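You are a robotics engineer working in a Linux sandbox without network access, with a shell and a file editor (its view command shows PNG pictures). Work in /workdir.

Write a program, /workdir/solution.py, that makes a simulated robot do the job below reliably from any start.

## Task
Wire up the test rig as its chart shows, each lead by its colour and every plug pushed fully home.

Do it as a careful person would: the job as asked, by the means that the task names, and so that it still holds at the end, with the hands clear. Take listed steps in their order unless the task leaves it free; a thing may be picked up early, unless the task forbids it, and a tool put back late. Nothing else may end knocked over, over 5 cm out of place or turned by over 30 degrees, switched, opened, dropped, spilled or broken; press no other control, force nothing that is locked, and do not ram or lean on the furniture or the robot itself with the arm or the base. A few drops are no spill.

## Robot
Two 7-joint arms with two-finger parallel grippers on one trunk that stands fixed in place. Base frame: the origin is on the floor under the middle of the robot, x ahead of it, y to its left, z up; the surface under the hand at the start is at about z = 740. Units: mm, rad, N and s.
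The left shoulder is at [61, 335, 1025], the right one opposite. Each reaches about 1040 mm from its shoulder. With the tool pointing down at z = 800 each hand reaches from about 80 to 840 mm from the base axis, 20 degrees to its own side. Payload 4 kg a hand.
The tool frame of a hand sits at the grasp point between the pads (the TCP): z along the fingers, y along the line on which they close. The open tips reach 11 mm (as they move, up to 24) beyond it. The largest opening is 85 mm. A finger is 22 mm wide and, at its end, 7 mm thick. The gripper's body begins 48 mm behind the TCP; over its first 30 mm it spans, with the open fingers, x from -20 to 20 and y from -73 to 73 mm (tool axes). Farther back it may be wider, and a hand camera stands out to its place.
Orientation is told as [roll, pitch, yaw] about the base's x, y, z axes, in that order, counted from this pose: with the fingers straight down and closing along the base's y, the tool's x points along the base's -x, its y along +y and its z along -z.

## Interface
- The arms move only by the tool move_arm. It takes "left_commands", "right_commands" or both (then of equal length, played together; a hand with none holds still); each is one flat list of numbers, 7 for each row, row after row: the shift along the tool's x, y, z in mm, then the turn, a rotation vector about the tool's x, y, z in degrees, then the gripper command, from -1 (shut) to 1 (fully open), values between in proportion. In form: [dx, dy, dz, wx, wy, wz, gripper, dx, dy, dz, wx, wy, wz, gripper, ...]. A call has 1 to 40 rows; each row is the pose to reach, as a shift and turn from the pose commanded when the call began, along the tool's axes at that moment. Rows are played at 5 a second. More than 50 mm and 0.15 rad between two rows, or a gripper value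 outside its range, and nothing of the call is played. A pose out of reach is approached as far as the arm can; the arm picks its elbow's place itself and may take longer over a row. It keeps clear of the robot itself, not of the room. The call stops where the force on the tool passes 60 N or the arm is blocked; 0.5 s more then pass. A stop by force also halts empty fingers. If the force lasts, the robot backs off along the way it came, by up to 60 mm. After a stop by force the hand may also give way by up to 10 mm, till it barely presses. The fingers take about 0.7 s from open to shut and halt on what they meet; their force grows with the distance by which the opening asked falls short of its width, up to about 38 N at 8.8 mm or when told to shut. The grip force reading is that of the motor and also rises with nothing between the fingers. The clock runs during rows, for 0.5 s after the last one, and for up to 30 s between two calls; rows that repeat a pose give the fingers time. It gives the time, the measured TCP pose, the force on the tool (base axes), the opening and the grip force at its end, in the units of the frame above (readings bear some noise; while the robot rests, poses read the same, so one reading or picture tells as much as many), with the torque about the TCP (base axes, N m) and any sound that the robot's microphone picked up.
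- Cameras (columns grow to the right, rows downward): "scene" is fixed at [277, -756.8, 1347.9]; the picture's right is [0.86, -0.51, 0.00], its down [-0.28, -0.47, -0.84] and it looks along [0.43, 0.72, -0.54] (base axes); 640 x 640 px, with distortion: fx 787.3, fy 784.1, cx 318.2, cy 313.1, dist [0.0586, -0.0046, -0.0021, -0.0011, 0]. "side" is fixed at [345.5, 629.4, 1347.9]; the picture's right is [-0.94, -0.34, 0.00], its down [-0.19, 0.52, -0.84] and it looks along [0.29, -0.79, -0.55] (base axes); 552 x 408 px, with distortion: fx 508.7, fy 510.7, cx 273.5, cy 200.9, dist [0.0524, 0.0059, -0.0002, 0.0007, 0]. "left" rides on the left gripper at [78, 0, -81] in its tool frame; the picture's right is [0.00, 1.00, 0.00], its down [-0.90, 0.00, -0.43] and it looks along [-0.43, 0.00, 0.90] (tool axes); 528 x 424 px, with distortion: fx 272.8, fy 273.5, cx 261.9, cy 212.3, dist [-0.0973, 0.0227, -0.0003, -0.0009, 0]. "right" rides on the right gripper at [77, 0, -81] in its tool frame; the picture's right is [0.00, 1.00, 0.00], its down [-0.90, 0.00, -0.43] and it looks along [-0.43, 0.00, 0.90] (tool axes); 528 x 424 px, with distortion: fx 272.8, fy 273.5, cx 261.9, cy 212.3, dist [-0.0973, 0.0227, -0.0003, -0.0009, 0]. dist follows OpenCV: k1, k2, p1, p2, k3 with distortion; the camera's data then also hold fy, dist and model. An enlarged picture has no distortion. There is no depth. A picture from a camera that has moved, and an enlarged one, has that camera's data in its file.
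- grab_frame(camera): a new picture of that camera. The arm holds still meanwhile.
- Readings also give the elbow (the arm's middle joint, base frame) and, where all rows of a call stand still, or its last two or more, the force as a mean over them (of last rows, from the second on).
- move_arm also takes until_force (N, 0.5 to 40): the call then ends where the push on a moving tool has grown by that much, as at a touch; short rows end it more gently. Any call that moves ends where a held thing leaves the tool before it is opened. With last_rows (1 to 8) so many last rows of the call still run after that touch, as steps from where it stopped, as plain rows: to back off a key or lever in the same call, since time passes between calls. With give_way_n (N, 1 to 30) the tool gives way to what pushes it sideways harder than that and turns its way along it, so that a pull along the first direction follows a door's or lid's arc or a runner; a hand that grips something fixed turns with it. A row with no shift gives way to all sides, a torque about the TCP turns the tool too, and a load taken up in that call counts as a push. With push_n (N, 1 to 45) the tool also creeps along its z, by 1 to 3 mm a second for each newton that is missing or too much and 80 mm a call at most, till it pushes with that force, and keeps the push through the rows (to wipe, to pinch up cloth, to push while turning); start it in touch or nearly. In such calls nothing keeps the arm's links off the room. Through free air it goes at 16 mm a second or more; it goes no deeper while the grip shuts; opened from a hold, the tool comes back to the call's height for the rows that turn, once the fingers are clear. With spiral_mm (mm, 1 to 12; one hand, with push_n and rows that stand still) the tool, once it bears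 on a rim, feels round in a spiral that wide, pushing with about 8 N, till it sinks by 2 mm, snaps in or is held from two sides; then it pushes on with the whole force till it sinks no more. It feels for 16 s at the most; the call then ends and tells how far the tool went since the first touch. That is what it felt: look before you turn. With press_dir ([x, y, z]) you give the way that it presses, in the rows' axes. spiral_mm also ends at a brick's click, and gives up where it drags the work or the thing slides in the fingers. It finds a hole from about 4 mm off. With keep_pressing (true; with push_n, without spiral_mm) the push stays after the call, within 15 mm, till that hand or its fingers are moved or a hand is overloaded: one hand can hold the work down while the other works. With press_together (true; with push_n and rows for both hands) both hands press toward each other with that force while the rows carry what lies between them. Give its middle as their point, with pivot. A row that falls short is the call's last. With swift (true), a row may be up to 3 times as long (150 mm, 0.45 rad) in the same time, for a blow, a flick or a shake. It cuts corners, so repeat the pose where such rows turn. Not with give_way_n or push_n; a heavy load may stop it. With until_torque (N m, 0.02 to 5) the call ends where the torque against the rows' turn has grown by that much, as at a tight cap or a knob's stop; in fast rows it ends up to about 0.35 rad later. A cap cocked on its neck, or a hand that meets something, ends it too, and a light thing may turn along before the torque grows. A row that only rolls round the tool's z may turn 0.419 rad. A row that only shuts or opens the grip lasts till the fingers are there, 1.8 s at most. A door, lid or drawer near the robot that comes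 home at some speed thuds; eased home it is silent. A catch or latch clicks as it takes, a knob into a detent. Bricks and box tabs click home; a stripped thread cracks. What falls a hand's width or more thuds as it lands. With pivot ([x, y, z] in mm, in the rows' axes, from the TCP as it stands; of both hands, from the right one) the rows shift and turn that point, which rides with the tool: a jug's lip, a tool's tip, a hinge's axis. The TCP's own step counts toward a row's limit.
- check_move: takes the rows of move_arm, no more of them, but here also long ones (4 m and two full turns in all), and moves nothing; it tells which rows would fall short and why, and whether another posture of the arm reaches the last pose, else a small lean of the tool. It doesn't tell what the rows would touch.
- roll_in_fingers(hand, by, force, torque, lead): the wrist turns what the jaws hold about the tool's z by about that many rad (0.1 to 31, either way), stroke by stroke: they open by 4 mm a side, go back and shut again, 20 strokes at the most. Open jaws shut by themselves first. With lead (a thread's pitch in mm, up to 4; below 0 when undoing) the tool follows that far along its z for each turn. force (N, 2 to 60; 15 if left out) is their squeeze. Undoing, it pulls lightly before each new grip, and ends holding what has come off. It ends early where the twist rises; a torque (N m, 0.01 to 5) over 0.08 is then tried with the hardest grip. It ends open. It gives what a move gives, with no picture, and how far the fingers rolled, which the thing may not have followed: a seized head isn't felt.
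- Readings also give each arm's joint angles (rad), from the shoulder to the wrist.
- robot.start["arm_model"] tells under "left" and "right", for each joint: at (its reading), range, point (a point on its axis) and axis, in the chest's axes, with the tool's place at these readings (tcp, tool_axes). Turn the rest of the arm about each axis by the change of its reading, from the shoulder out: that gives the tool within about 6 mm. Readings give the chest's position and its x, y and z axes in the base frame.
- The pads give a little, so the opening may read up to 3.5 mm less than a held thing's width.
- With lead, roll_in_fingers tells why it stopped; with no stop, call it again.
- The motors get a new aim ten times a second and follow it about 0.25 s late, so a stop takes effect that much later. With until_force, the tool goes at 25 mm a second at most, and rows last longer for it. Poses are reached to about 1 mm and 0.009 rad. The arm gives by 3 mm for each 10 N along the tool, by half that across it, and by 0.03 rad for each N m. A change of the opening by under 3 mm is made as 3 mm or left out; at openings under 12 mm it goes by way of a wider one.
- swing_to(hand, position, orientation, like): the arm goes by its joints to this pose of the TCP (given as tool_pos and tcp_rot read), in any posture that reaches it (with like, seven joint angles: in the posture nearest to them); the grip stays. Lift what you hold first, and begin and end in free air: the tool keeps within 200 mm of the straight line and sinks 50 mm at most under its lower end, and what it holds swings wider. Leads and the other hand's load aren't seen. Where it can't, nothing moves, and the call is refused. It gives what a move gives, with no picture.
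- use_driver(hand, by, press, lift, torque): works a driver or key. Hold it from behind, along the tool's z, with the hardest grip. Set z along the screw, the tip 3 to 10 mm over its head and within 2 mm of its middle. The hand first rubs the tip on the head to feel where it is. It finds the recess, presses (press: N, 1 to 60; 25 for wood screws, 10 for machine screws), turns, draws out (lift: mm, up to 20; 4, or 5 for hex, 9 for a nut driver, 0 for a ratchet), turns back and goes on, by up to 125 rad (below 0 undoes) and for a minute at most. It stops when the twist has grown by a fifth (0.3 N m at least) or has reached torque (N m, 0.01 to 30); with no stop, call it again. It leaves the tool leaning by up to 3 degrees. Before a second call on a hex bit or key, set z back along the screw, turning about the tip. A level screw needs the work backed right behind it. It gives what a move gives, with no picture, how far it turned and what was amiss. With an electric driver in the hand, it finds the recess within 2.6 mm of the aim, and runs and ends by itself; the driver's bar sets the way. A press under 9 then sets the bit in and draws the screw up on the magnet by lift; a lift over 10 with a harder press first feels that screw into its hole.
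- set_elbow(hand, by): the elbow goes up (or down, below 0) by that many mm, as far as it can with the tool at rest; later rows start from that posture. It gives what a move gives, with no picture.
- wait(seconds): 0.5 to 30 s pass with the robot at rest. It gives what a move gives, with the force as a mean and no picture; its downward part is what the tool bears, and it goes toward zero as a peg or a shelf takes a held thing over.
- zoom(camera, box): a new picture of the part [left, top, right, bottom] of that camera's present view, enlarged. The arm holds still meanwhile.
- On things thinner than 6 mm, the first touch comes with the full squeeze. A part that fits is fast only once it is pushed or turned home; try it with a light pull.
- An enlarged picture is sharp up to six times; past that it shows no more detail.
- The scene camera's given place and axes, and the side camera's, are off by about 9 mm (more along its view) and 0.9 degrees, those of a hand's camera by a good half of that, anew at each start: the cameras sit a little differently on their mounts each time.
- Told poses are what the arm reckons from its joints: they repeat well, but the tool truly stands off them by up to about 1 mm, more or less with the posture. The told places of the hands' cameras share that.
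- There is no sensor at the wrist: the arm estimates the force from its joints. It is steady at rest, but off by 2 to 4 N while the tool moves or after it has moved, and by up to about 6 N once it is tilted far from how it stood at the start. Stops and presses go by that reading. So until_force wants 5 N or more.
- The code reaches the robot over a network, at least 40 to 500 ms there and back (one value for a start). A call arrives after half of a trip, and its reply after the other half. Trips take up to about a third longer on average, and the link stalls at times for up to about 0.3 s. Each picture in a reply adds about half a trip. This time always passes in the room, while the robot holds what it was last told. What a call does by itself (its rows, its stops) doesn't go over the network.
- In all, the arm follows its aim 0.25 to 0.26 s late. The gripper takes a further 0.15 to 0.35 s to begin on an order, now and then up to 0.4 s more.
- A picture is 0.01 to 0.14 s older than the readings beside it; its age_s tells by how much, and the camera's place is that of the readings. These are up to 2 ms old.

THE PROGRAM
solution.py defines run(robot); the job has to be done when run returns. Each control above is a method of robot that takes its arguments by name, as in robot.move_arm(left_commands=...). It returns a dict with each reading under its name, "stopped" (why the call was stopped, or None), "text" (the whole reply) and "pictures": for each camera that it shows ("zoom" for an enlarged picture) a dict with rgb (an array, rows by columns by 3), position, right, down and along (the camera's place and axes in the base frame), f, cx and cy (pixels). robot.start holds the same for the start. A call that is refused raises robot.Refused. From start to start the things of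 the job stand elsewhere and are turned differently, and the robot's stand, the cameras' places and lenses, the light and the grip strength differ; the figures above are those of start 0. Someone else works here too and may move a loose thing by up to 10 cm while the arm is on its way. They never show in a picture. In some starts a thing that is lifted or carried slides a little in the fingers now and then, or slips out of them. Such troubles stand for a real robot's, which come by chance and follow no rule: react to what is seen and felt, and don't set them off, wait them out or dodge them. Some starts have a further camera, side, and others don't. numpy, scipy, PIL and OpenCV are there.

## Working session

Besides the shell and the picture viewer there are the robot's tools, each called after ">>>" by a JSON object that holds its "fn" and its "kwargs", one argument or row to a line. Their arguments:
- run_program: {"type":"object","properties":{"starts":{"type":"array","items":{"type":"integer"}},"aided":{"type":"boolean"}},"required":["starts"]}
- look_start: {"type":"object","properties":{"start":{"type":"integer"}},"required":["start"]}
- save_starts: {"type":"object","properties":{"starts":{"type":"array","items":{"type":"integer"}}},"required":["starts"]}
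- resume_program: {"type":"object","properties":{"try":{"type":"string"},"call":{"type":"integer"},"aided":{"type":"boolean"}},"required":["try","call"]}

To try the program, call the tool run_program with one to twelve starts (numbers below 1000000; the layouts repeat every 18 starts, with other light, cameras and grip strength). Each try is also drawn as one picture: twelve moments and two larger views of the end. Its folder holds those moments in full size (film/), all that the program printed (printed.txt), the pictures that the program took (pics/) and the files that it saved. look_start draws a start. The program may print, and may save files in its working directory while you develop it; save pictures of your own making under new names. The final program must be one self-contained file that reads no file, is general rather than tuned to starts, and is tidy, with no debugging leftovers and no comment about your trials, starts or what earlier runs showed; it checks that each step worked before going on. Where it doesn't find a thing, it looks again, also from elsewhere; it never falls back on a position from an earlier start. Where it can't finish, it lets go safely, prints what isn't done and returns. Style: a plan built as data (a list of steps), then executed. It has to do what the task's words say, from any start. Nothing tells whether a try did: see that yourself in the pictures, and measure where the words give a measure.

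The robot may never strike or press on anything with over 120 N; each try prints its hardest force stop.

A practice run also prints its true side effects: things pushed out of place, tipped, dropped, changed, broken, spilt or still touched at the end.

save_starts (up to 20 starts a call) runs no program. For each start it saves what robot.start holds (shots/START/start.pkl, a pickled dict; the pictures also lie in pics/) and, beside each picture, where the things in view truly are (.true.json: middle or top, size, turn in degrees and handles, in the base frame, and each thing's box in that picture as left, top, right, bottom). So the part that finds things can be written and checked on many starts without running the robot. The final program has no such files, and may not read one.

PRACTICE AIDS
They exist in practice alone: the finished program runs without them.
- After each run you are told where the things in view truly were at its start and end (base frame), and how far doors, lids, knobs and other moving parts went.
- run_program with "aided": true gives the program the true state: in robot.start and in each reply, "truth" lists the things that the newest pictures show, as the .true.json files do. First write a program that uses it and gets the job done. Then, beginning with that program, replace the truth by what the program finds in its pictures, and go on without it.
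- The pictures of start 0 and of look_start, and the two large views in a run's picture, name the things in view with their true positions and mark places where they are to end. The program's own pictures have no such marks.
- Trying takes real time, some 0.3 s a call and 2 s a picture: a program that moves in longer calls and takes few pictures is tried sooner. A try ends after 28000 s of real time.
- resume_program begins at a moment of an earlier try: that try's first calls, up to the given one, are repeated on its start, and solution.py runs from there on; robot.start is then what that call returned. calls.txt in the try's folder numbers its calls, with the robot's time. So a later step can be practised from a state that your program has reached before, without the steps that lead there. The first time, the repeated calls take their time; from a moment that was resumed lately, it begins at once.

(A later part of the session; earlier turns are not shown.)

View /workdir/tmp/m.png

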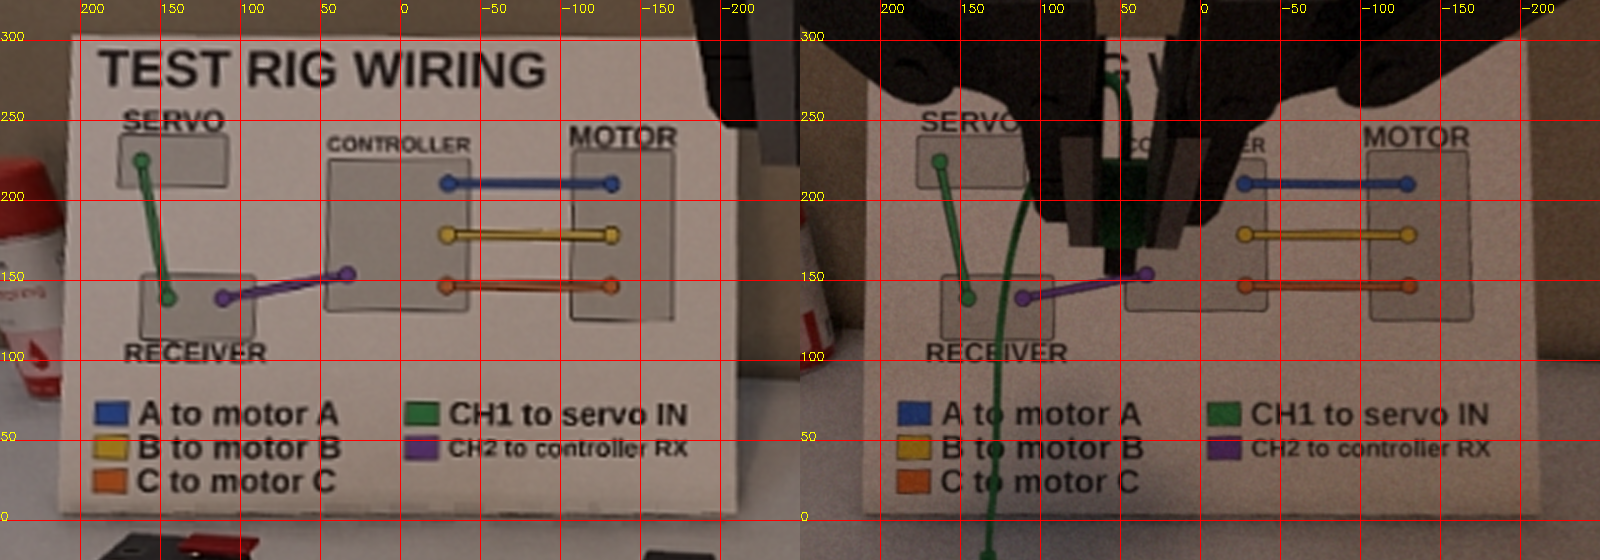

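```bash
cd /workdir; ls; ls dev runs shots | head -100; cat dev/xlib.py dev/xh.py; cat dev/kin.py
```

```text
dev
pics
runs
shots
solution.py
start0
tmp
dev:
c1.py
c2.py
cal0.pkl
e1.py
e2.py
e3.py
e4.py
e5.py
e6.py
e7.py
kin.py
mont.py
obs.pkl
s1.py
s2.py
xh.py
xlib.py

runs:
002_start0
003_start0
004_start0
005_start0
006_start0
007_start0
008_start0

shots:
0
1
10
11
12
13
14
15
16
17
2
3
4
5
6
7
8
9
import numpy as np, cv2, pickle, time
from scipy.spatial.transform import Rotation as Rot
R0=np.diag([-1.,1.,-1.])
def rot(axis,deg): return Rot.from_euler(axis,deg,degrees=True).as_matrix()
def ori(yaw=0,pitch=0,roll=0): return rot('z',yaw)@rot('y',pitch)@rot('x',roll)@R0
def rpy(R): return Rot.from_matrix(R@R0.T).as_euler('xyz')
def meas(r,h): return np.array(r[h+'_tool_pos'],float), Rot.from_euler('xyz',r[h+'_tcp_rot']).as_matrix()@R0
class X:
    def __init__(s,robot):
        s.r=robot; s.last=dict(robot.start); s.cmd={h:meas(robot.start,h) for h in('left','right')}
        s.g={h:min(1,robot.start[h+'_grip_width']/42.5-1) for h in s.cmd}
        s.shots=[]
    def upd(s,r): s.last.update(r); return r
    def go(s,h,p=None,R=None,g=None,step=30,turn=0.12,hold=0,**kw):
        p0,Ra=s.cmd[h]; p=p0 if p is None else np.array(p,float); R=Ra if R is None else R
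        if g is not None: s.g[h]=g
        w=Rot.from_matrix(Ra.T@R).as_rotvec(); d=Ra.T@(p-p0)
        n=int(max(1,np.ceil(np.linalg.norm(d)/step),np.ceil(np.linalg.norm(w)/turn)))
        if n+hold>40:
            s.go(h,(p+p0)/2,Ra@Rot.from_rotvec(w/2).as_matrix(),step=step,turn=turn,**kw); return s.go(h,p,R,step=step,turn=turn,hold=hold,**kw)
        rows=[]
        for i in list(range(1,n+1))+[n]*hold: rows+=list(d*i/n)+list(np.degrees(w)*i/n)+[s.g[h]]
        r=s.upd(s.r.move_arm(**{h+'_commands':[float(v) for v in rows]},**kw))
        s.cmd[h]=(p,R)
        m=meas(r,h)
        if r['stopped'] or np.linalg.norm(m[0]-p)>3:
            print('STOP',h,r['stopped'],m[0],p,[l for l in r['text'].split('\n') if not l.startswith(('left','right','chest','time'))]); s.cmd[h]=m
        return r
    def keep(s,name,pic,h):
        d=dict(pic); d['name']=name; d['hand']=h; d['pose']={k:meas(s.last,k) for k in s.cmd}; d['width']={k:s.last[k+'_grip_width'] for k in s.cmd}
        d['q']={k:s.last[k+'_joint angles'] for k in s.cmd}
        s.shots.append(d); pickle.dump(d,open(name+'.pkl','wb')); cv2.imwrite(name+'.png',pic['rgb'][:,:,::-1]); return d
    def frame(s,name,c):
        r=s.upd(s.r.grab_frame(camera=c)); return s.keep(name,r['pictures'][c],c)
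    def zoom(s,name,c,box):
        r=s.upd(s.r.zoom(camera=c,box=[int(v) for v in box])); return s.keep(name,r['pictures']['zoom'],c)
    def zoomat(s,name,c,P,half):
        p,R=meas(s.last,c) if c in s.cmd else (None,None)
        pic=s.r.start['pictures'].get(c) if c not in s.cmd else None
        if pic is None:
            pos=p+R@[78,0,-81]; A=np.array([[0,1,0],[-.902,0,-.431],[-.431,0,.902]])@R.T; f,cx,cy,W,H=273,262,212,528,424
        else:
            pos=pic['position'];A=np.array([pic['right'],pic['down'],pic['along']]);f,cx,cy=pic['f'],pic['cx'],pic['cy'];H,W=pic['rgb'].shape[:2]
        v=A@(np.array(P)-pos); u=np.array([cx,cy])+f*v[:2]/v[2]
        u=np.clip(u,half,[W-half,H-half])
        return s.zoom(name,c,[u[0]-half,u[1]-half,u[0]+half,u[1]+half])
def show(r,h,t=''): print(t,r['time_s'],r[h+'_tool_pos'],r[h+'_tcp_rot'],'F',r[h+'_ft_force'],'w',r[h+'_grip_width'],r[h+'_gripper_force'],r['stopped'],[l for l in r['text'].split('\n') if not l.startswith(('left','right','chest','time'))])
def plugs(r,c): return [(t['centre'],t['yaw'],t['tilt']) for t in r['truth'] if t['name']==c+' plug']
def G(w): return w/42.5-1
SO=dict(mA=[692.95,-184.83,819],mB=[664.9,-184.8,819],mC=[636.84,-184.83,819],cA=[692.96,-95.5,789],cB=[664.9,-95.5,789],cC=[636.8,-95.5,789],RX=[642.8,-41.2,789],CH2=[629.6,26.14,773.1],CH1=[629.6,56.27,773.2],IN=[704.9,72.26,803.2])
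import numpy as np
from scipy.spatial.transform import Rotation as Rot
def rodr(a,t):
    K=np.array([[0,-a[2],a[1]],[a[2],0,-a[0]],[-a[1],a[0],0]]); return np.eye(3)+np.sin(t)*K+(1-np.cos(t))*K@K
class Kin:
    def __init__(s,start,h):
        m=start['arm_model'][h]; C=np.array(start['chest axes']).T; c=np.array(start['chest position'])
        s.at=np.array(m['at']); s.rng=np.array(m['range']); s.pt=np.array(m['point'])@C.T+c
        s.ax=np.array(m['axis'])@C.T; s.ax/=np.linalg.norm(s.ax,axis=1)[:,None]
        s.tcp=C@m['tcp']+c; s.R=C@np.array(m['tool_axes']).T
    def fk(s,q):
        R=np.eye(3);t=np.zeros(3);P=[];A=[]
        for i in range(7):
            P.append(R@s.pt[i]+t);A.append(R@s.ax[i])
            Q=rodr(s.ax[i],q[i]-s.at[i]); t=t+R@(s.pt[i]-Q@s.pt[i]); R=R@Q
        return R@s.tcp+t,R@s.R,np.array(P),np.array(A)
    def ik(s,p,R,q,it=60):
        q=np.array(q,float); mid=s.rng.mean(1); half=(s.rng[:,1]-s.rng[:,0])/2
        for _ in range(it):
            p0,R0,P,A=s.fk(q)
            e=np.r_[(p-p0)/300,Rot.from_matrix(R@R0.T).as_rotvec()]
            J=np.vstack([np.cross(A,p0-P).T/300,A.T])
            Ji=J.T@np.linalg.inv(J@J.T+1e-4*np.eye(6))
            u=(q-mid)/half
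            dq=Ji@e+(np.eye(7)-Ji@J)@(-0.3*u**7)
            dq*=min(1,0.3/max(1e-9,np.abs(dq).max()))
            q=np.clip(q+dq,s.rng[:,0]+0.03,s.rng[:,1]-0.03)
            if np.abs(dq).max()<2e-3: break
        p0,R0,P,A=s.fk(q)
        return q,np.linalg.norm(p-p0)+300*np.linalg.norm(Rot.from_matrix(R@R0.T).as_rotvec()),P
```

```bash
cd /workdir; cat dev/s1.py dev/s2.py dev/c1.py dev/c2.py; cat dev/e7.py
```

```text
import numpy as np,cv2,pickle,glob
from scipy.optimize import least_squares
from scipy.spatial.transform import Rotation as Rot
def holes(rgb):
    g=cv2.GaussianBlur(rgb.astype(np.float32).mean(2),(0,0),0.7)
    bg=cv2.morphologyEx(g,cv2.MORPH_OPEN,np.ones((9,9),np.uint8))
    m=(g>1.3*cv2.dilate(bg,np.ones((5,5),np.uint8))+4).astype(np.uint8)
    cs,hi=cv2.findContours(m,cv2.RETR_CCOMP,cv2.CHAIN_APPROX_NONE)
    out=[]
    for c,h in zip(cs,hi[0]):
        if h[3]<0: continue
        a=cv2.contourArea(c)
        if a<60 or a>4000: continue
        o=cs[h[3]]; ao=cv2.contourArea(o)
        if ao>2.3*a or a<0.9*cv2.contourArea(cv2.convexHull(c)): continue
        M=cv2.moments(c);N=cv2.moments(o)
        out.append(((M['m10']/M['m00']+N['m10']/N['m00'])/2,(M['m01']/M['m00']+N['m01']/N['m00'])/2,a,ao))
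    return out
def axes(p): return np.array([p['right'],p['down'],p['along']])
if __name__=='__main__':
    obs=[]
    for f in sorted(glob.glob('../runs/003_start0/[lr][0-9][0-9].pkl')):
        p=pickle.load(open(f,'rb'))
        for u,v,a,ao in holes(p['rgb']):
            d=axes(p).T@[(u-p['cx'])/p['f'],(v-p['cy'])/p['f'],1]
            obs.append((p,np.array([u,v]),d/np.linalg.norm(d),a,ao))
            P=p['position']+d*(785-p['position'][2])/d[2]
            print(p['name'],p['f'],p['cx'],p['cy'],round(u,1),round(v,1),a,ao,P.round())
    pickle.dump(obs,open('obs.pkl','wb'))
from s1 import *
np.set_printoptions(precision=2,suppress=True)
obs=pickle.load(open('obs.pkl','rb'))
G=np.array([[690,-180,805],[663,-180,805],[636,-180,805],[690,-97,781],[663,-97,781],[636,-97,781],[641,-42,781],[626,22,768],[626,50,768],[705,70,793.]])
names='mA mB mC cA cB cC RX CH2 CH1 IN'.split()
def ray(o,x):
    p=o[0];h=p['hand'];k=0 if h=='left' else 6
    R=p['pose'][h][1]; return p['position']+R@x[k:k+3]+(x[12:15] if k else 0), R@Rot.from_rotvec(x[k+3:k+6]/100).apply(R.T@o[2])
x=np.r_[np.zeros(15),G.ravel()]
for it in range(3):
    G=x[15:].reshape(-1,3)
    idx=[np.argmin(np.linalg.norm(np.cross(G-ray(o,x)[0],ray(o,x)[1]),axis=1)) for o in obs]
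    def res(x):
        G=x[15:].reshape(-1,3)
        return np.r_[np.concatenate([np.cross(G[i]-ray(o,x)[0],ray(o,x)[1]) for o,i in zip(obs,idx)])/0.3,x[:15]/np.array([4,4,4,.6,.6,.6]*2+[1,1,1])]
    x=least_squares(res,x,loss='soft_l1').x
print(x[:15]);G=x[15:].reshape(-1,3)
for n,g in zip(names,G):print(n,g,g-G[4])
r=np.linalg.norm(res(x)[:-15].reshape(-1,3),axis=1)*.3;print(r)
for o,i in zip(obs,idx):
    if o[0]['name'] in('l01','l02','r00'):
        p=o[0];z=(G[i]-p['position'])@p['along'];c=abs(o[2][2])/(o[2]@p['along']);print(names[i],o[3]*(z/p['f'])**2/c,o[4]*(z/p['f'])**2/c)
pickle.dump(x,open('cal0.pkl','wb'))
import pickle,json,glob,numpy as np,cv2
from scipy.spatial.transform import Rotation as Rot
np.set_printoptions(precision=2,suppress=True,linewidth=200)
R0=np.diag([-1.,1,-1])
D={}
for i in range(18):
    s=pickle.load(open(f'../shots/{i}/start.pkl','rb'))
    for c,p in s['pictures'].items():
        rgb=p['rgb'].astype(np.float32)
        if c in('left','right') and i<6:
            R=Rot.from_euler('xyz',s[c+'_tcp_rot']).as_matrix()@R0
            print(i,c,R.T@(p['position']-s[c+'_tool_pos']),(R.T@p['along']*100),p['cx'],p['cy'])
        hsv=cv2.cvtColor(rgb/255,cv2.COLOR_RGB2HSV)
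        g=hsv[...,1]<0.3; g&=hsv[...,2]>np.percentile(hsv[...,2],60); w=np.median(rgb[g],axis=0); w/=w.mean()
        D.setdefault('white',[]).append(np.r_[w,np.median(hsv[...,2][g])])
        hs=cv2.cvtColor(rgb/w/255,cv2.COLOR_RGB2HSV)
        for t in json.load(open(f'../shots/{i}/pics/000_{c}.true.json'))['things']:
            if 'plug' in t['name'] and 'box' in t and c in('scene','side'):
                l,tp,r,b=t['box']
                if l<0 or tp<0: continue
                x=hs[tp:b,l:r].reshape(-1,3)
                if len(x)<150: continue
                x=x[np.argsort(-x[:,1]*x[:,2])[:len(x)//6]]
                D.setdefault(t['name'],[]).append(np.median(x,axis=0))
for k,v in D.items(): print(k,len(v));print(np.percentile(v,[0,5,50,95,100],axis=0).T)
for f in glob.glob('../runs/003_start0/[lr][034].pkl'):
    p=pickle.load(open(f,'rb'));pos,R=p['pose'][p['hand']];print(p['hand'],R.T@(p['position']-pos),R.T@p['along']*100)
p=pickle.load(open('../runs/003_start0/r00.pkl','rb'));rgb=p['rgb'].astype(np.float32);w=rgb[300:350,20:60].mean((0,1)) if 0 else rgb[280:300,300:400].mean((0,1));w/=w.mean()
hs=cv2.cvtColor(rgb/w/255,cv2.COLOR_RGB2HSV);print('wood',np.percentile(hs[20:220,360:460].reshape(-1,3),[1,50,99],axis=0).T);print('motor',np.percentile(hs[40:200,255:290].reshape(-1,3),[1,50,99],axis=0).T)
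import pickle,numpy as np,cv2
def proj(p,P):
    v=(P-p['position'])@np.array([p['right'],p['down'],p['along']]).T
    x=v[...,0]/v[...,2];y=v[...,1]/v[...,2];k=p.get('dist',np.zeros(5));r=x*x+y*y;s=1+k[0]*r+k[1]*r*r
    return np.stack([p['cx']+p['f']*(x*s+2*k[2]*x*y+k[3]*(r+2*x*x)),p['cy']+p.get('fy',p['f'])*(y*s+k[2]*(r+2*y*y)+2*k[3]*x*y)],-1).astype(np.float32)
cal=pickle.load(open('cal0.pkl','rb'))
from scipy.spatial.transform import Rotation as Rot
def fix(p):
    h=p['hand'];k=0 if h=='left' else 6;R=p['pose'][h][1];p=dict(p);p['position']=p['position']+R@cal[k:k+3]
    Q=R@Rot.from_rotvec(cal[k+3:k+6]/100).as_matrix()@R.T
    for a in('right','down','along'):p[a]=Q@p[a]
    return p
c=np.array([919,17,740.]);y=np.radians(5);ex=np.array([np.cos(y),np.sin(y),0]);ey=np.array([-np.sin(y),np.cos(y),0])
out=[]
for f in ['../runs/004_start0/a8.pkl','../runs/005_start0/green2.pkl']:
    p=fix(pickle.load(open(f,'rb')))
    for ang in (62,):
        foot=c-ex*96.5;up=ex*np.cos(np.radians(ang))+np.array([0,0,np.sin(np.radians(ang))])
        U,V=np.meshgrid(np.arange(250,-250,-.625),np.arange(325,-25,-.625))
        m=proj(p,foot+U[...,None]*ey+V[...,None]*up)
        im=cv2.remap(p['rgb'],m,None,cv2.INTER_CUBIC)[:,:,::-1].copy()
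        for u in range(-200,201,50): cv2.line(im,(int((250-u)*1.6),0),(int((250-u)*1.6),560),(0,0,255),1);cv2.putText(im,str(u),(int((250-u)*1.6),12),0,.4,(0,255,255))
        for v in range(0,301,50): cv2.line(im,(0,int((325-v)*1.6)),(800,int((325-v)*1.6)),(0,0,255),1);cv2.putText(im,str(v),(0,int((325-v)*1.6)),0,.4,(0,255,255))
        out.append(im)
cv2.imwrite('../tmp/m.png',np.hstack(out))
def run(robot):
    x=X(robot)
    for h,col,c,yaw,sg,Lu in (('right','blue',[843,-292.5,740],-27,1,120),('left','green',[692.5,166,740],-14,-1,114),('right','orange',[500,-164,740],-23,1,120),('left','purple',[505.5,84,740],32,-1,114)):
        a=sg*np.array([-np.sin(np.radians(yaw)),np.cos(np.radians(yaw)),0]); c=np.array(c,float)-a*Lu
        th=-35 if col in('blue','green') else -10
        R=ori(yaw,th); p=c-R@[11,0,24]
        x.go(h,[p[0]-60,p[1],950],R,g=G(24))
        x.go(h,p+[0,0,5],hold=2); x.frame(col+'0',h)
        x.go(h,p+[0,0,-6],step=1,until_force=5)
        x.go(h,x.cmd[h][0]+[0,0,0.3],hold=1)
        show(x.go(h,g=-1,hold=4),h,'grip'); x.frame(col+'1',h)
        x.go(h,p+[-30,0,200],step=15)
        x.go(h,[480,-sg*120,960],ori(0,th),hold=8)
        show(x.last,h,'up');x.zoomat(col+'2','scene',[480,-sg*120,900],120);print(plugs(x.last,col));x.zoomat(col+'3','side',[480,-sg*120,900],100);print(plugs(x.last,col))
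        x.go(h,[450,-sg*350,800],ori(0,th));x.go(h,g=G(30),hold=3);x.go(h,[450,-sg*300,1000])
    r=robot.check_move(left_commands=[0,0,0,0,0,170,1,-900,0,0,0,0,170,1]); print({k:v for k,v in r.items()})
```

View /workdir/start0/pics/000_scene.png

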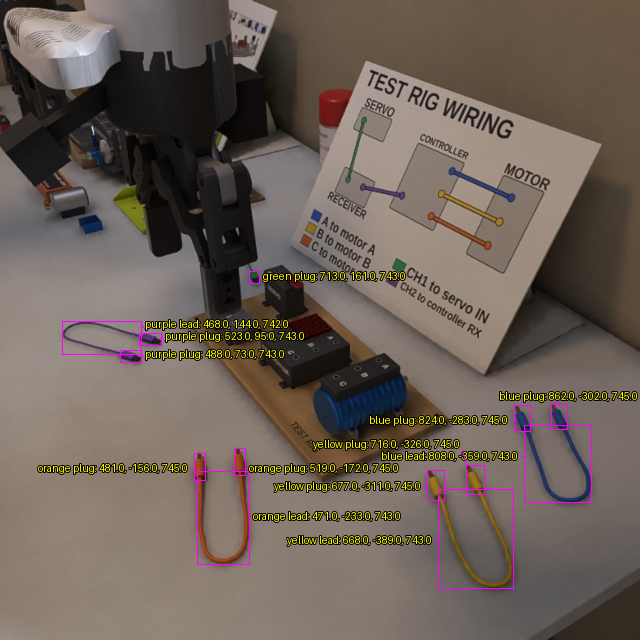

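```bash
cd /workdir; ls runs/008_start0 runs/003_start0 runs/005_start0; tail -30 runs/008_start0/printed.txt | cut -c1-600; python3 - <<'E'
import json
for i in range(18):
    T={}
    import glob
    for f in glob.glob(f'shots/{i}/pics/*.true.json'):
        for t in json.load(open(f))['things']:
            T.setdefault((t['name'],tuple(t.get('centre',t.get('top',[])))),t)
    print(i,[ (k[0],k[1],t.get('yaw')) for k,t in T.items() if 'plug' not in k[0]])
E
```

```text
runs/003_start0:
calls.txt
film
film.png
g0.pkl
g0.png
g1.pkl
g1.png
g2.pkl
g2.png
g3.pkl
g3.png
l0.pkl
l0.png
l01.pkl
l01.png
l02.pkl
l02.png
l1.pkl
l1.png
l11.pkl
l11.png
l12.pkl
l12.png
l2.pkl
l2.png
l20.pkl
l20.png
l21.pkl
l21.png
l22.pkl
l22.png
l3.pkl
l3.png
l31.pkl
l31.png
l32.pkl
l32.png
l4.pkl
l4.png
l41.pkl
l41.png
l42.pkl
l42.png
pics
printed.txt
r0.pkl
r0.png
r00.pkl
r00.png
r01.pkl
r01.png
r1.pkl
r1.png
r10.pkl
r10.png
r11.pkl
r11.png
r2.pkl
r2.png
r20.pkl
r20.png
r21.pkl
r21.png
r22.pkl
r22.png
r3.pkl
r3.png
r30.pkl
r30.png
r31.pkl
r31.png
solution.py

runs/005_start0:
calls.txt
film
film.png
g0.pkl
g0.png
g1.pkl
g1.png
green0.pkl
green0.png
green1.pkl
green1.png
green2.pkl
green2.png
green3.pkl
green3.png
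green4.pkl
green4.png
green5.pkl
green5.png
green6.pkl
green6.png
greenp14.pkl
greenp14.png
greenp8.pkl
greenp8.png
pics
printed.txt
purple0.pkl
purple0.png
purple1.pkl
purple1.png
purple2.pkl
purple2.png
purple3.pkl
purple3.png
purple4.pkl
purple4.png
purple5.pkl
purple5.png
purple6.pkl
purple6.png
purplep14.pkl
purplep14.png
purplep20.pkl
purplep20.png
purplep8.pkl
purplep8.png
solution.py

runs/008_start0:
blue0.pkl
blue0.png
blue1.pkl
blue1.png
blue2.pkl
blue2.png
blue3.pkl
blue3.png
calls.txt
film
film.png
green0.pkl
green0.png
green1.pkl
green1.png
green2.pkl
green2.png
green3.pkl
green3.png
orange0.pkl
orange0.png
orange1.pkl
orange1.png
orange2.pkl
orange2.png
orange3.pkl
orange3.png
pics
printed.txt
purple0.pkl
purple0.png
purple1.pkl
purple1.png
purple2.pkl
purple2.png
purple3.pkl
purple3.png
solution.py
STOP right stopped in row 10 (right hand): the force on the tool changed by as much as was asked; the commanded pose now lies on the row's line, as far along as the tool got [ 784.  -397.8  766.2] [ 784.28425968 -397.26198454  759.96898986] ["stopped in row 10 (right hand): the force on the tool changed by as much as was asked; the commanded pose now lies on the row's line, as far along as the tool got"]
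grip 11.2 [784.1, -397.7, 766.4] [0.002, -0.611, -0.473] F [1.3, 1.5, 0.5] w 3.2 37.7 None []
up 19.8 [480.4, -120.1, 958.6] [-0.002, -0.614, -0.002] F [2.9, 1.6, -1.8] w 2.9 37.9 None []
[([476.0, -121.0, 807.0], 0.0, 4), ([515.0, -121.0, 815.0], 0.0, 4)]
[([476.0, -121.0, 807.0], 0.0, 4), ([515.0, -121.0, 815.0], 0.0, 4)]
STOP right None [ 458.5 -296.1  837.2] [ 450. -350.  800.] []
STOP left stopped in row 10 (left hand): the force on the tool changed by as much as was asked; the commanded pose now lies on the row's line, as far along as the tool got [715.8 277.8 765.9] [715.46518275 277.7640906  759.96898986] ["stopped in row 10 (left hand): the force on the tool changed by as much as was asked; the commanded pose now lies on the row's line, as far along as the tool got"]
grip 38.5 [715.9, 277.7, 766.3] [-0.003, -0.614, -0.244] F [-3.7, -0.4, 0.2] w 0.3 37.0 None []
up 46.1 [480.2, 119.8, 959.7] [0.004, -0.608, -0.002] F [-2.3, -0.1, -0.8] w 0.3 36.2 None []
[([471.0, 115.0, 815.0], 11.0, 1), ([503.0, 120.0, 815.0], 1.0, 1)]
[([471.0, 115.0, 815.0], 11.0, 1), ([503.0, 120.0, 815.0], 1.0, 1)]
STOP left None [458.4 291.  841.3] [450. 350. 800.] []
STOP right stopped in row 8 (right hand): the force on the tool changed by as much as was asked; the commanded pose now lies on the row's line, as far along as the tool got [ 459.6 -276.4  766.2] [ 459.24773229 -277.06493394  759.54551603] ["stopped in row 8 (right hand): the force on the tool changed by as much as was asked; the commanded pose now lies on the row's line, as far along as the tool got"]
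grip 63.0 [459.5, -276.3, 766.4] [0.002, -0.174, -0.401] F [1.0, 2.9, 0.3] w 3.2 37.3 None []
up 70.0 [479.6, -119.4, 958.7] [0.0, -0.175, -0.002] F [1.6, 0.8, -1.8] w 2.9 38.1 None []
[([481.0, -119.0, 801.0], 0.0, 7), ([512.0, -120.0, 814.0], 0.0, 6)]
[([481.0, -119.0, 801.0], 0.0, 7), ([512.0, -119.0, 814.0], 0.0, 6)]
STOP left stopped in row 9 (left hand): the force on the tool changed by as much as was asked; the commanded pose now lies on the row's line, as far along as the tool got [449.8 184.7 765.6] [450.74172346 184.20956921 759.54551603] ["stopped in row 9 (left hand): the force on the tool changed by as much as was asked; the commanded pose now lies on the row's line, as far along as the tool got"]
grip 87.4 [449.8, 184.5, 765.8] [0.002, -0.175, 0.559] F [-0.3, -0.2, 0.5] w 0.8 38.1 None []
up 94.2 [479.7, 120.0, 959.8] [-0.003, -0.176, -0.002] F [-2.6, -0.1, -1.2] w 0.8 38.1 None []
[([463.0, 116.0, 812.0], 0.0, 2), ([502.0, 117.0, 821.0], 0.0, 2)]
[([462.0, 117.0, 812.0], 0.0, 1), ([502.0, 118.0, 821.0], 0.0, 2)]
{'stopped': None, 'text': 'left hand would fall short: row 1, 2 (row 1: joint 6, 7 at its end (1 is at the shoulder); short by 2.0 mm and 1.641 rad; no clear posture reaches the last pose from here)', 'left hand would fall short': 'row 1, 2 (row 1: joint 6, 7 at its end (1 is at the shoulder); short by 2.0 mm and 1.641 rad; no clear posture reaches the last pose from here)', 'truth': [{'name': 'blue lead', 'centre': [356.0, -349.0, 743.0], 'corners': [[309.0, -356.0, 742.0], [326.0, -381.0, 743.0], [418.0, -342.0, 745.0], [392.0, -298.0, 745.0]], 'top_z': 746.0}, {'name': 'blue plug', 'centre'
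0 [('blue lead', (808.0, -359.0, 743.0), None), ('yellow lead', (668.0, -389.0, 743.0), None), ('orange lead', (471.0, -233.0, 743.0), None), ('green lead', (711.0, 235.0, 742.0), None), ('purple lead', (468.0, 144.0, 742.0), None)]
1 [('blue lead', (829.0, -321.0, 743.0), None), ('yellow lead', (716.0, -294.0, 743.0), None), ('orange lead', (598.0, -225.0, 743.0), None), ('green lead', (720.0, 282.0, 742.0), None), ('purple lead', (526.0, 162.0, 742.0), None)]
2 [('blue lead', (874.0, -287.0, 743.0), None), ('yellow lead', (649.0, -353.0, 743.0), None), ('orange lead', (522.0, -208.0, 743.0), None), ('green lead', (714.0, 264.0, 742.0), None), ('purple lead', (524.0, 163.0, 742.0), None)]
3 [('blue lead', (786.0, -311.0, 743.0), None), ('yellow lead', (690.0, -301.0, 743.0), None), ('orange lead', (567.0, -316.0, 743.0), None), ('green lead', (688.0, 295.0, 742.0), None), ('purple lead', (564.0, 303.0, 742.0), None)]
4 [('blue lead', (796.0, -353.0, 743.0), None), ('yellow lead', (662.0, -299.0, 743.0), None), ('orange lead', (481.0, -280.0, 743.0), None), ('green lead', (713.0, 288.0, 742.0), None), ('purple lead', (523.0, 283.0, 742.0), None), ('motor heatsink', (560.0, 500.0, 749.0), -90.0)]
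5 [('blue lead', (850.0, -382.0, 743.0), None), ('yellow lead', (506.0, -247.0, 743.0), None), ('orange lead', (439.0, -256.0, 743.0), None), ('green lead', (655.0, 231.0, 743.0), None), ('purple lead', (613.0, 205.0, 743.0), None)]
6 [('blue lead', (769.0, -263.0, 743.0), None), ('yellow lead', (628.0, -254.0, 743.0), None), ('orange lead', (564.0, -244.0, 743.0), None), ('green lead', (696.0, 313.0, 742.0), None), ('purple lead', (527.0, 261.0, 742.0), None)]
7 [('blue lead', (752.0, -362.0, 743.0), None), ('yellow lead', (492.0, -306.0, 743.0), None), ('orange lead', (492.0, -378.0, 745.0), None), ('green lead', (639.0, 254.0, 742.0), None), ('purple lead', (410.0, 143.0, 742.0), None)]
8 [('blue lead', (774.0, -252.0, 743.0), None), ('yellow lead', (585.0, -266.0, 743.0), None), ('orange lead', (432.0, -184.0, 743.0), None), ('green lead', (653.0, 336.0, 742.0), None), ('purple lead', (464.0, 288.0, 742.0), None)]
9 [('blue lead', (718.0, -366.0, 743.0), None), ('yellow lead', (630.0, -346.0, 743.0), None), ('orange lead', (502.0, -293.0, 743.0), None), ('green lead', (737.0, 298.0, 742.0), None), ('purple lead', (513.0, 203.0, 742.0), None)]
10 [('blue lead', (771.0, -268.0, 743.0), None), ('yellow lead', (627.0, -291.0, 743.0), None), ('orange lead', (529.0, -167.0, 743.0), None), ('green lead', (659.0, 289.0, 742.0), None), ('purple lead', (524.0, 201.0, 742.0), None), ('motor heatsink', (560.0, 550.0, 749.0), -90.0)]
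11 [('blue lead', (857.0, -343.0, 743.0), None), ('yellow lead', (734.0, -408.0, 743.0), None), ('orange lead', (512.0, -333.0, 743.0), None), ('green lead', (749.0, 248.0, 742.0), None), ('purple lead', (596.0, 192.0, 742.0), None)]
12 [('blue lead', (721.0, -309.0, 743.0), None), ('yellow lead', (503.0, -171.0, 743.0), None), ('orange lead', (502.0, -306.0, 743.0), None), ('green lead', (780.0, 302.0, 742.0), None), ('purple lead', (512.0, 300.0, 742.0), None), ('wiring chart', (855.0, -32.0, 873.0), -92.0)]
13 [('blue lead', (804.0, -363.0, 743.0), None), ('yellow lead', (717.0, -408.0, 743.0), None), ('orange lead', (623.0, -260.0, 755.0), None), ('green lead', (797.0, 218.0, 742.0), None), ('purple lead', (575.0, 140.0, 742.0), None)]
14 [('blue lead', (743.0, -455.0, 743.0), None), ('yellow lead', (617.0, -448.0, 743.0), None), ('orange lead', (440.0, -334.0, 743.0), None), ('green lead', (735.0, 127.0, 742.0), None), ('purple lead', (445.0, 74.0, 742.0), None), ('motor heatsink', (510.0, 400.0, 749.0), -90.0)]
15 [('blue lead', (749.0, -351.0, 743.0), None), ('yellow lead', (629.0, -308.0, 743.0), None), ('orange lead', (484.0, -258.0, 743.0), None), ('green lead', (750.0, 272.0, 742.0), None), ('purple lead', (587.0, 307.0, 742.0), None)]
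16 [('blue lead', (726.0, -289.0, 743.0), None), ('yellow lead', (588.0, -308.0, 743.0), None), ('orange lead', (552.0, -245.0, 743.0), None), ('green lead', (779.0, 229.0, 742.0), None), ('purple lead', (574.0, 367.0, 742.0), None), ('wiring chart', (879.0, -100.0, 873.0), -86.0)]
17 [('blue lead', (721.0, -294.0, 743.0), None), ('yellow lead', (579.0, -260.0, 743.0), None), ('orange lead', (417.0, -235.0, 743.0), None), ('green lead', (637.0, 304.0, 742.0), None), ('purple lead', (512.0, 327.0, 742.0), None)]
```

```bash
cd /workdir; cat dev/mont.py; python3 dev/mont.py tmp/m.png 4 480 runs/003_start0/r0.png runs/003_start0/r00.png runs/003_start0/r01.png runs/003_start0/r2.png runs/003_start0/l0.png runs/003_start0/l01.png runs/003_start0/l02.png runs/003_start0/l3.png runs/008_start0/blue0.png runs/008_start0/blue1.png runs/008_start0/green0.png runs/008_start0/green2.png; python3 dev/mont.py tmp/m2.png 4 480 runs/005_start0/green[0-6].png runs/005_start0/greenp8.png runs/004_start0/a[0-9].png; ls runs/004_start0 runs/006_start0 runs/007_start0
```

```text
import sys,cv2,numpy as np,os
out=sys.argv[1]; cols=int(sys.argv[2]); sz=int(sys.argv[3]); fs=sys.argv[4:]
gam=float(os.environ.get('GAM','0.75'))
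ims=[]
for f in fs:
    im=cv2.imread(f); h,w=im.shape[:2]; s=sz/max(h,w); im=cv2.resize(im,(int(w*s),int(h*s)),interpolation=cv2.INTER_AREA if s<1 else cv2.INTER_CUBIC)
    im=(255*(im/255.)**gam).astype(np.uint8)
    cv2.putText(im,os.path.basename(f)[:-4],(4,16),0,0.55,(0,255,0),2); ims.append(im)
H=max(i.shape[0] for i in ims);W=max(i.shape[1] for i in ims)
ims=[cv2.copyMakeBorder(i,0,H-i.shape[0],0,W-i.shape[1],0) for i in ims]
while len(ims)%cols: ims.append(ims[0]*0)
cv2.imwrite(out,np.vstack([np.hstack(ims[i:i+cols]) for i in range(0,len(ims),cols)]))
runs/004_start0:
a0.pkl
a0.png
a1.pkl
a1.png
a2.pkl
a2.png
a3.pkl
a3.png
a4.pkl
a4.png
a5.pkl
a5.png
a6.pkl
a6.png
a7.pkl
a7.png
a8.pkl
a8.png
a9.pkl
a9.png
b0.pkl
b0.png
b1.pkl
b1.png
b2.pkl
b2.png
b3.pkl
b3.png
b4.pkl
b4.png
b5.pkl
b5.png
b6.pkl
b6.png
b7.pkl
b7.png
b8.pkl
b8.png
b9.pkl
b9.png
calls.txt
film
film.png
pics
printed.txt
solution.py

runs/006_start0:
calls.txt
film
film.png
orangeh0.pkl
orangeh0.png
orangeh1.pkl
orangeh1.png
orangeh2.pkl
orangeh2.png
orangeh3.pkl
orangeh3.png
orangeh4.pkl
orangeh4.png
orangeh5.pkl
orangeh5.png
orangep0.pkl
orangep0.png
orangep1.pkl
orangep1.png
orangep2.pkl
orangep2.png
orangep3.pkl
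orangep3.png
orangep4.pkl
orangep4.png
orangep5.pkl
orangep5.png
pics
printed.txt
purpleh0.pkl
purpleh0.png
purpleh1.pkl
purpleh1.png
purpleh2.pkl
purpleh2.png
purpleh3.pkl
purpleh3.png
purpleh4.pkl
purpleh4.png
purpleh5.pkl
purpleh5.png
purplep0.pkl
purplep0.png
purplep1.pkl
purplep1.png
purplep2.pkl
purplep2.png
purplep3.pkl
purplep3.png
purplep4.pkl
purplep4.png
purplep5.pkl
purplep5.png
solution.py

runs/007_start0:
calls.txt
film
film.png
h0.pkl
h0.png
h1.pkl
h1.png
h2.pkl
h2.png
h3.pkl
h3.png
h4.pkl
h4.png
h5.pkl
h5.png
h6.pkl
h6.png
h7.pkl
h7.png
h8.pkl
h8.png
pics
printed.txt
solution.py
```

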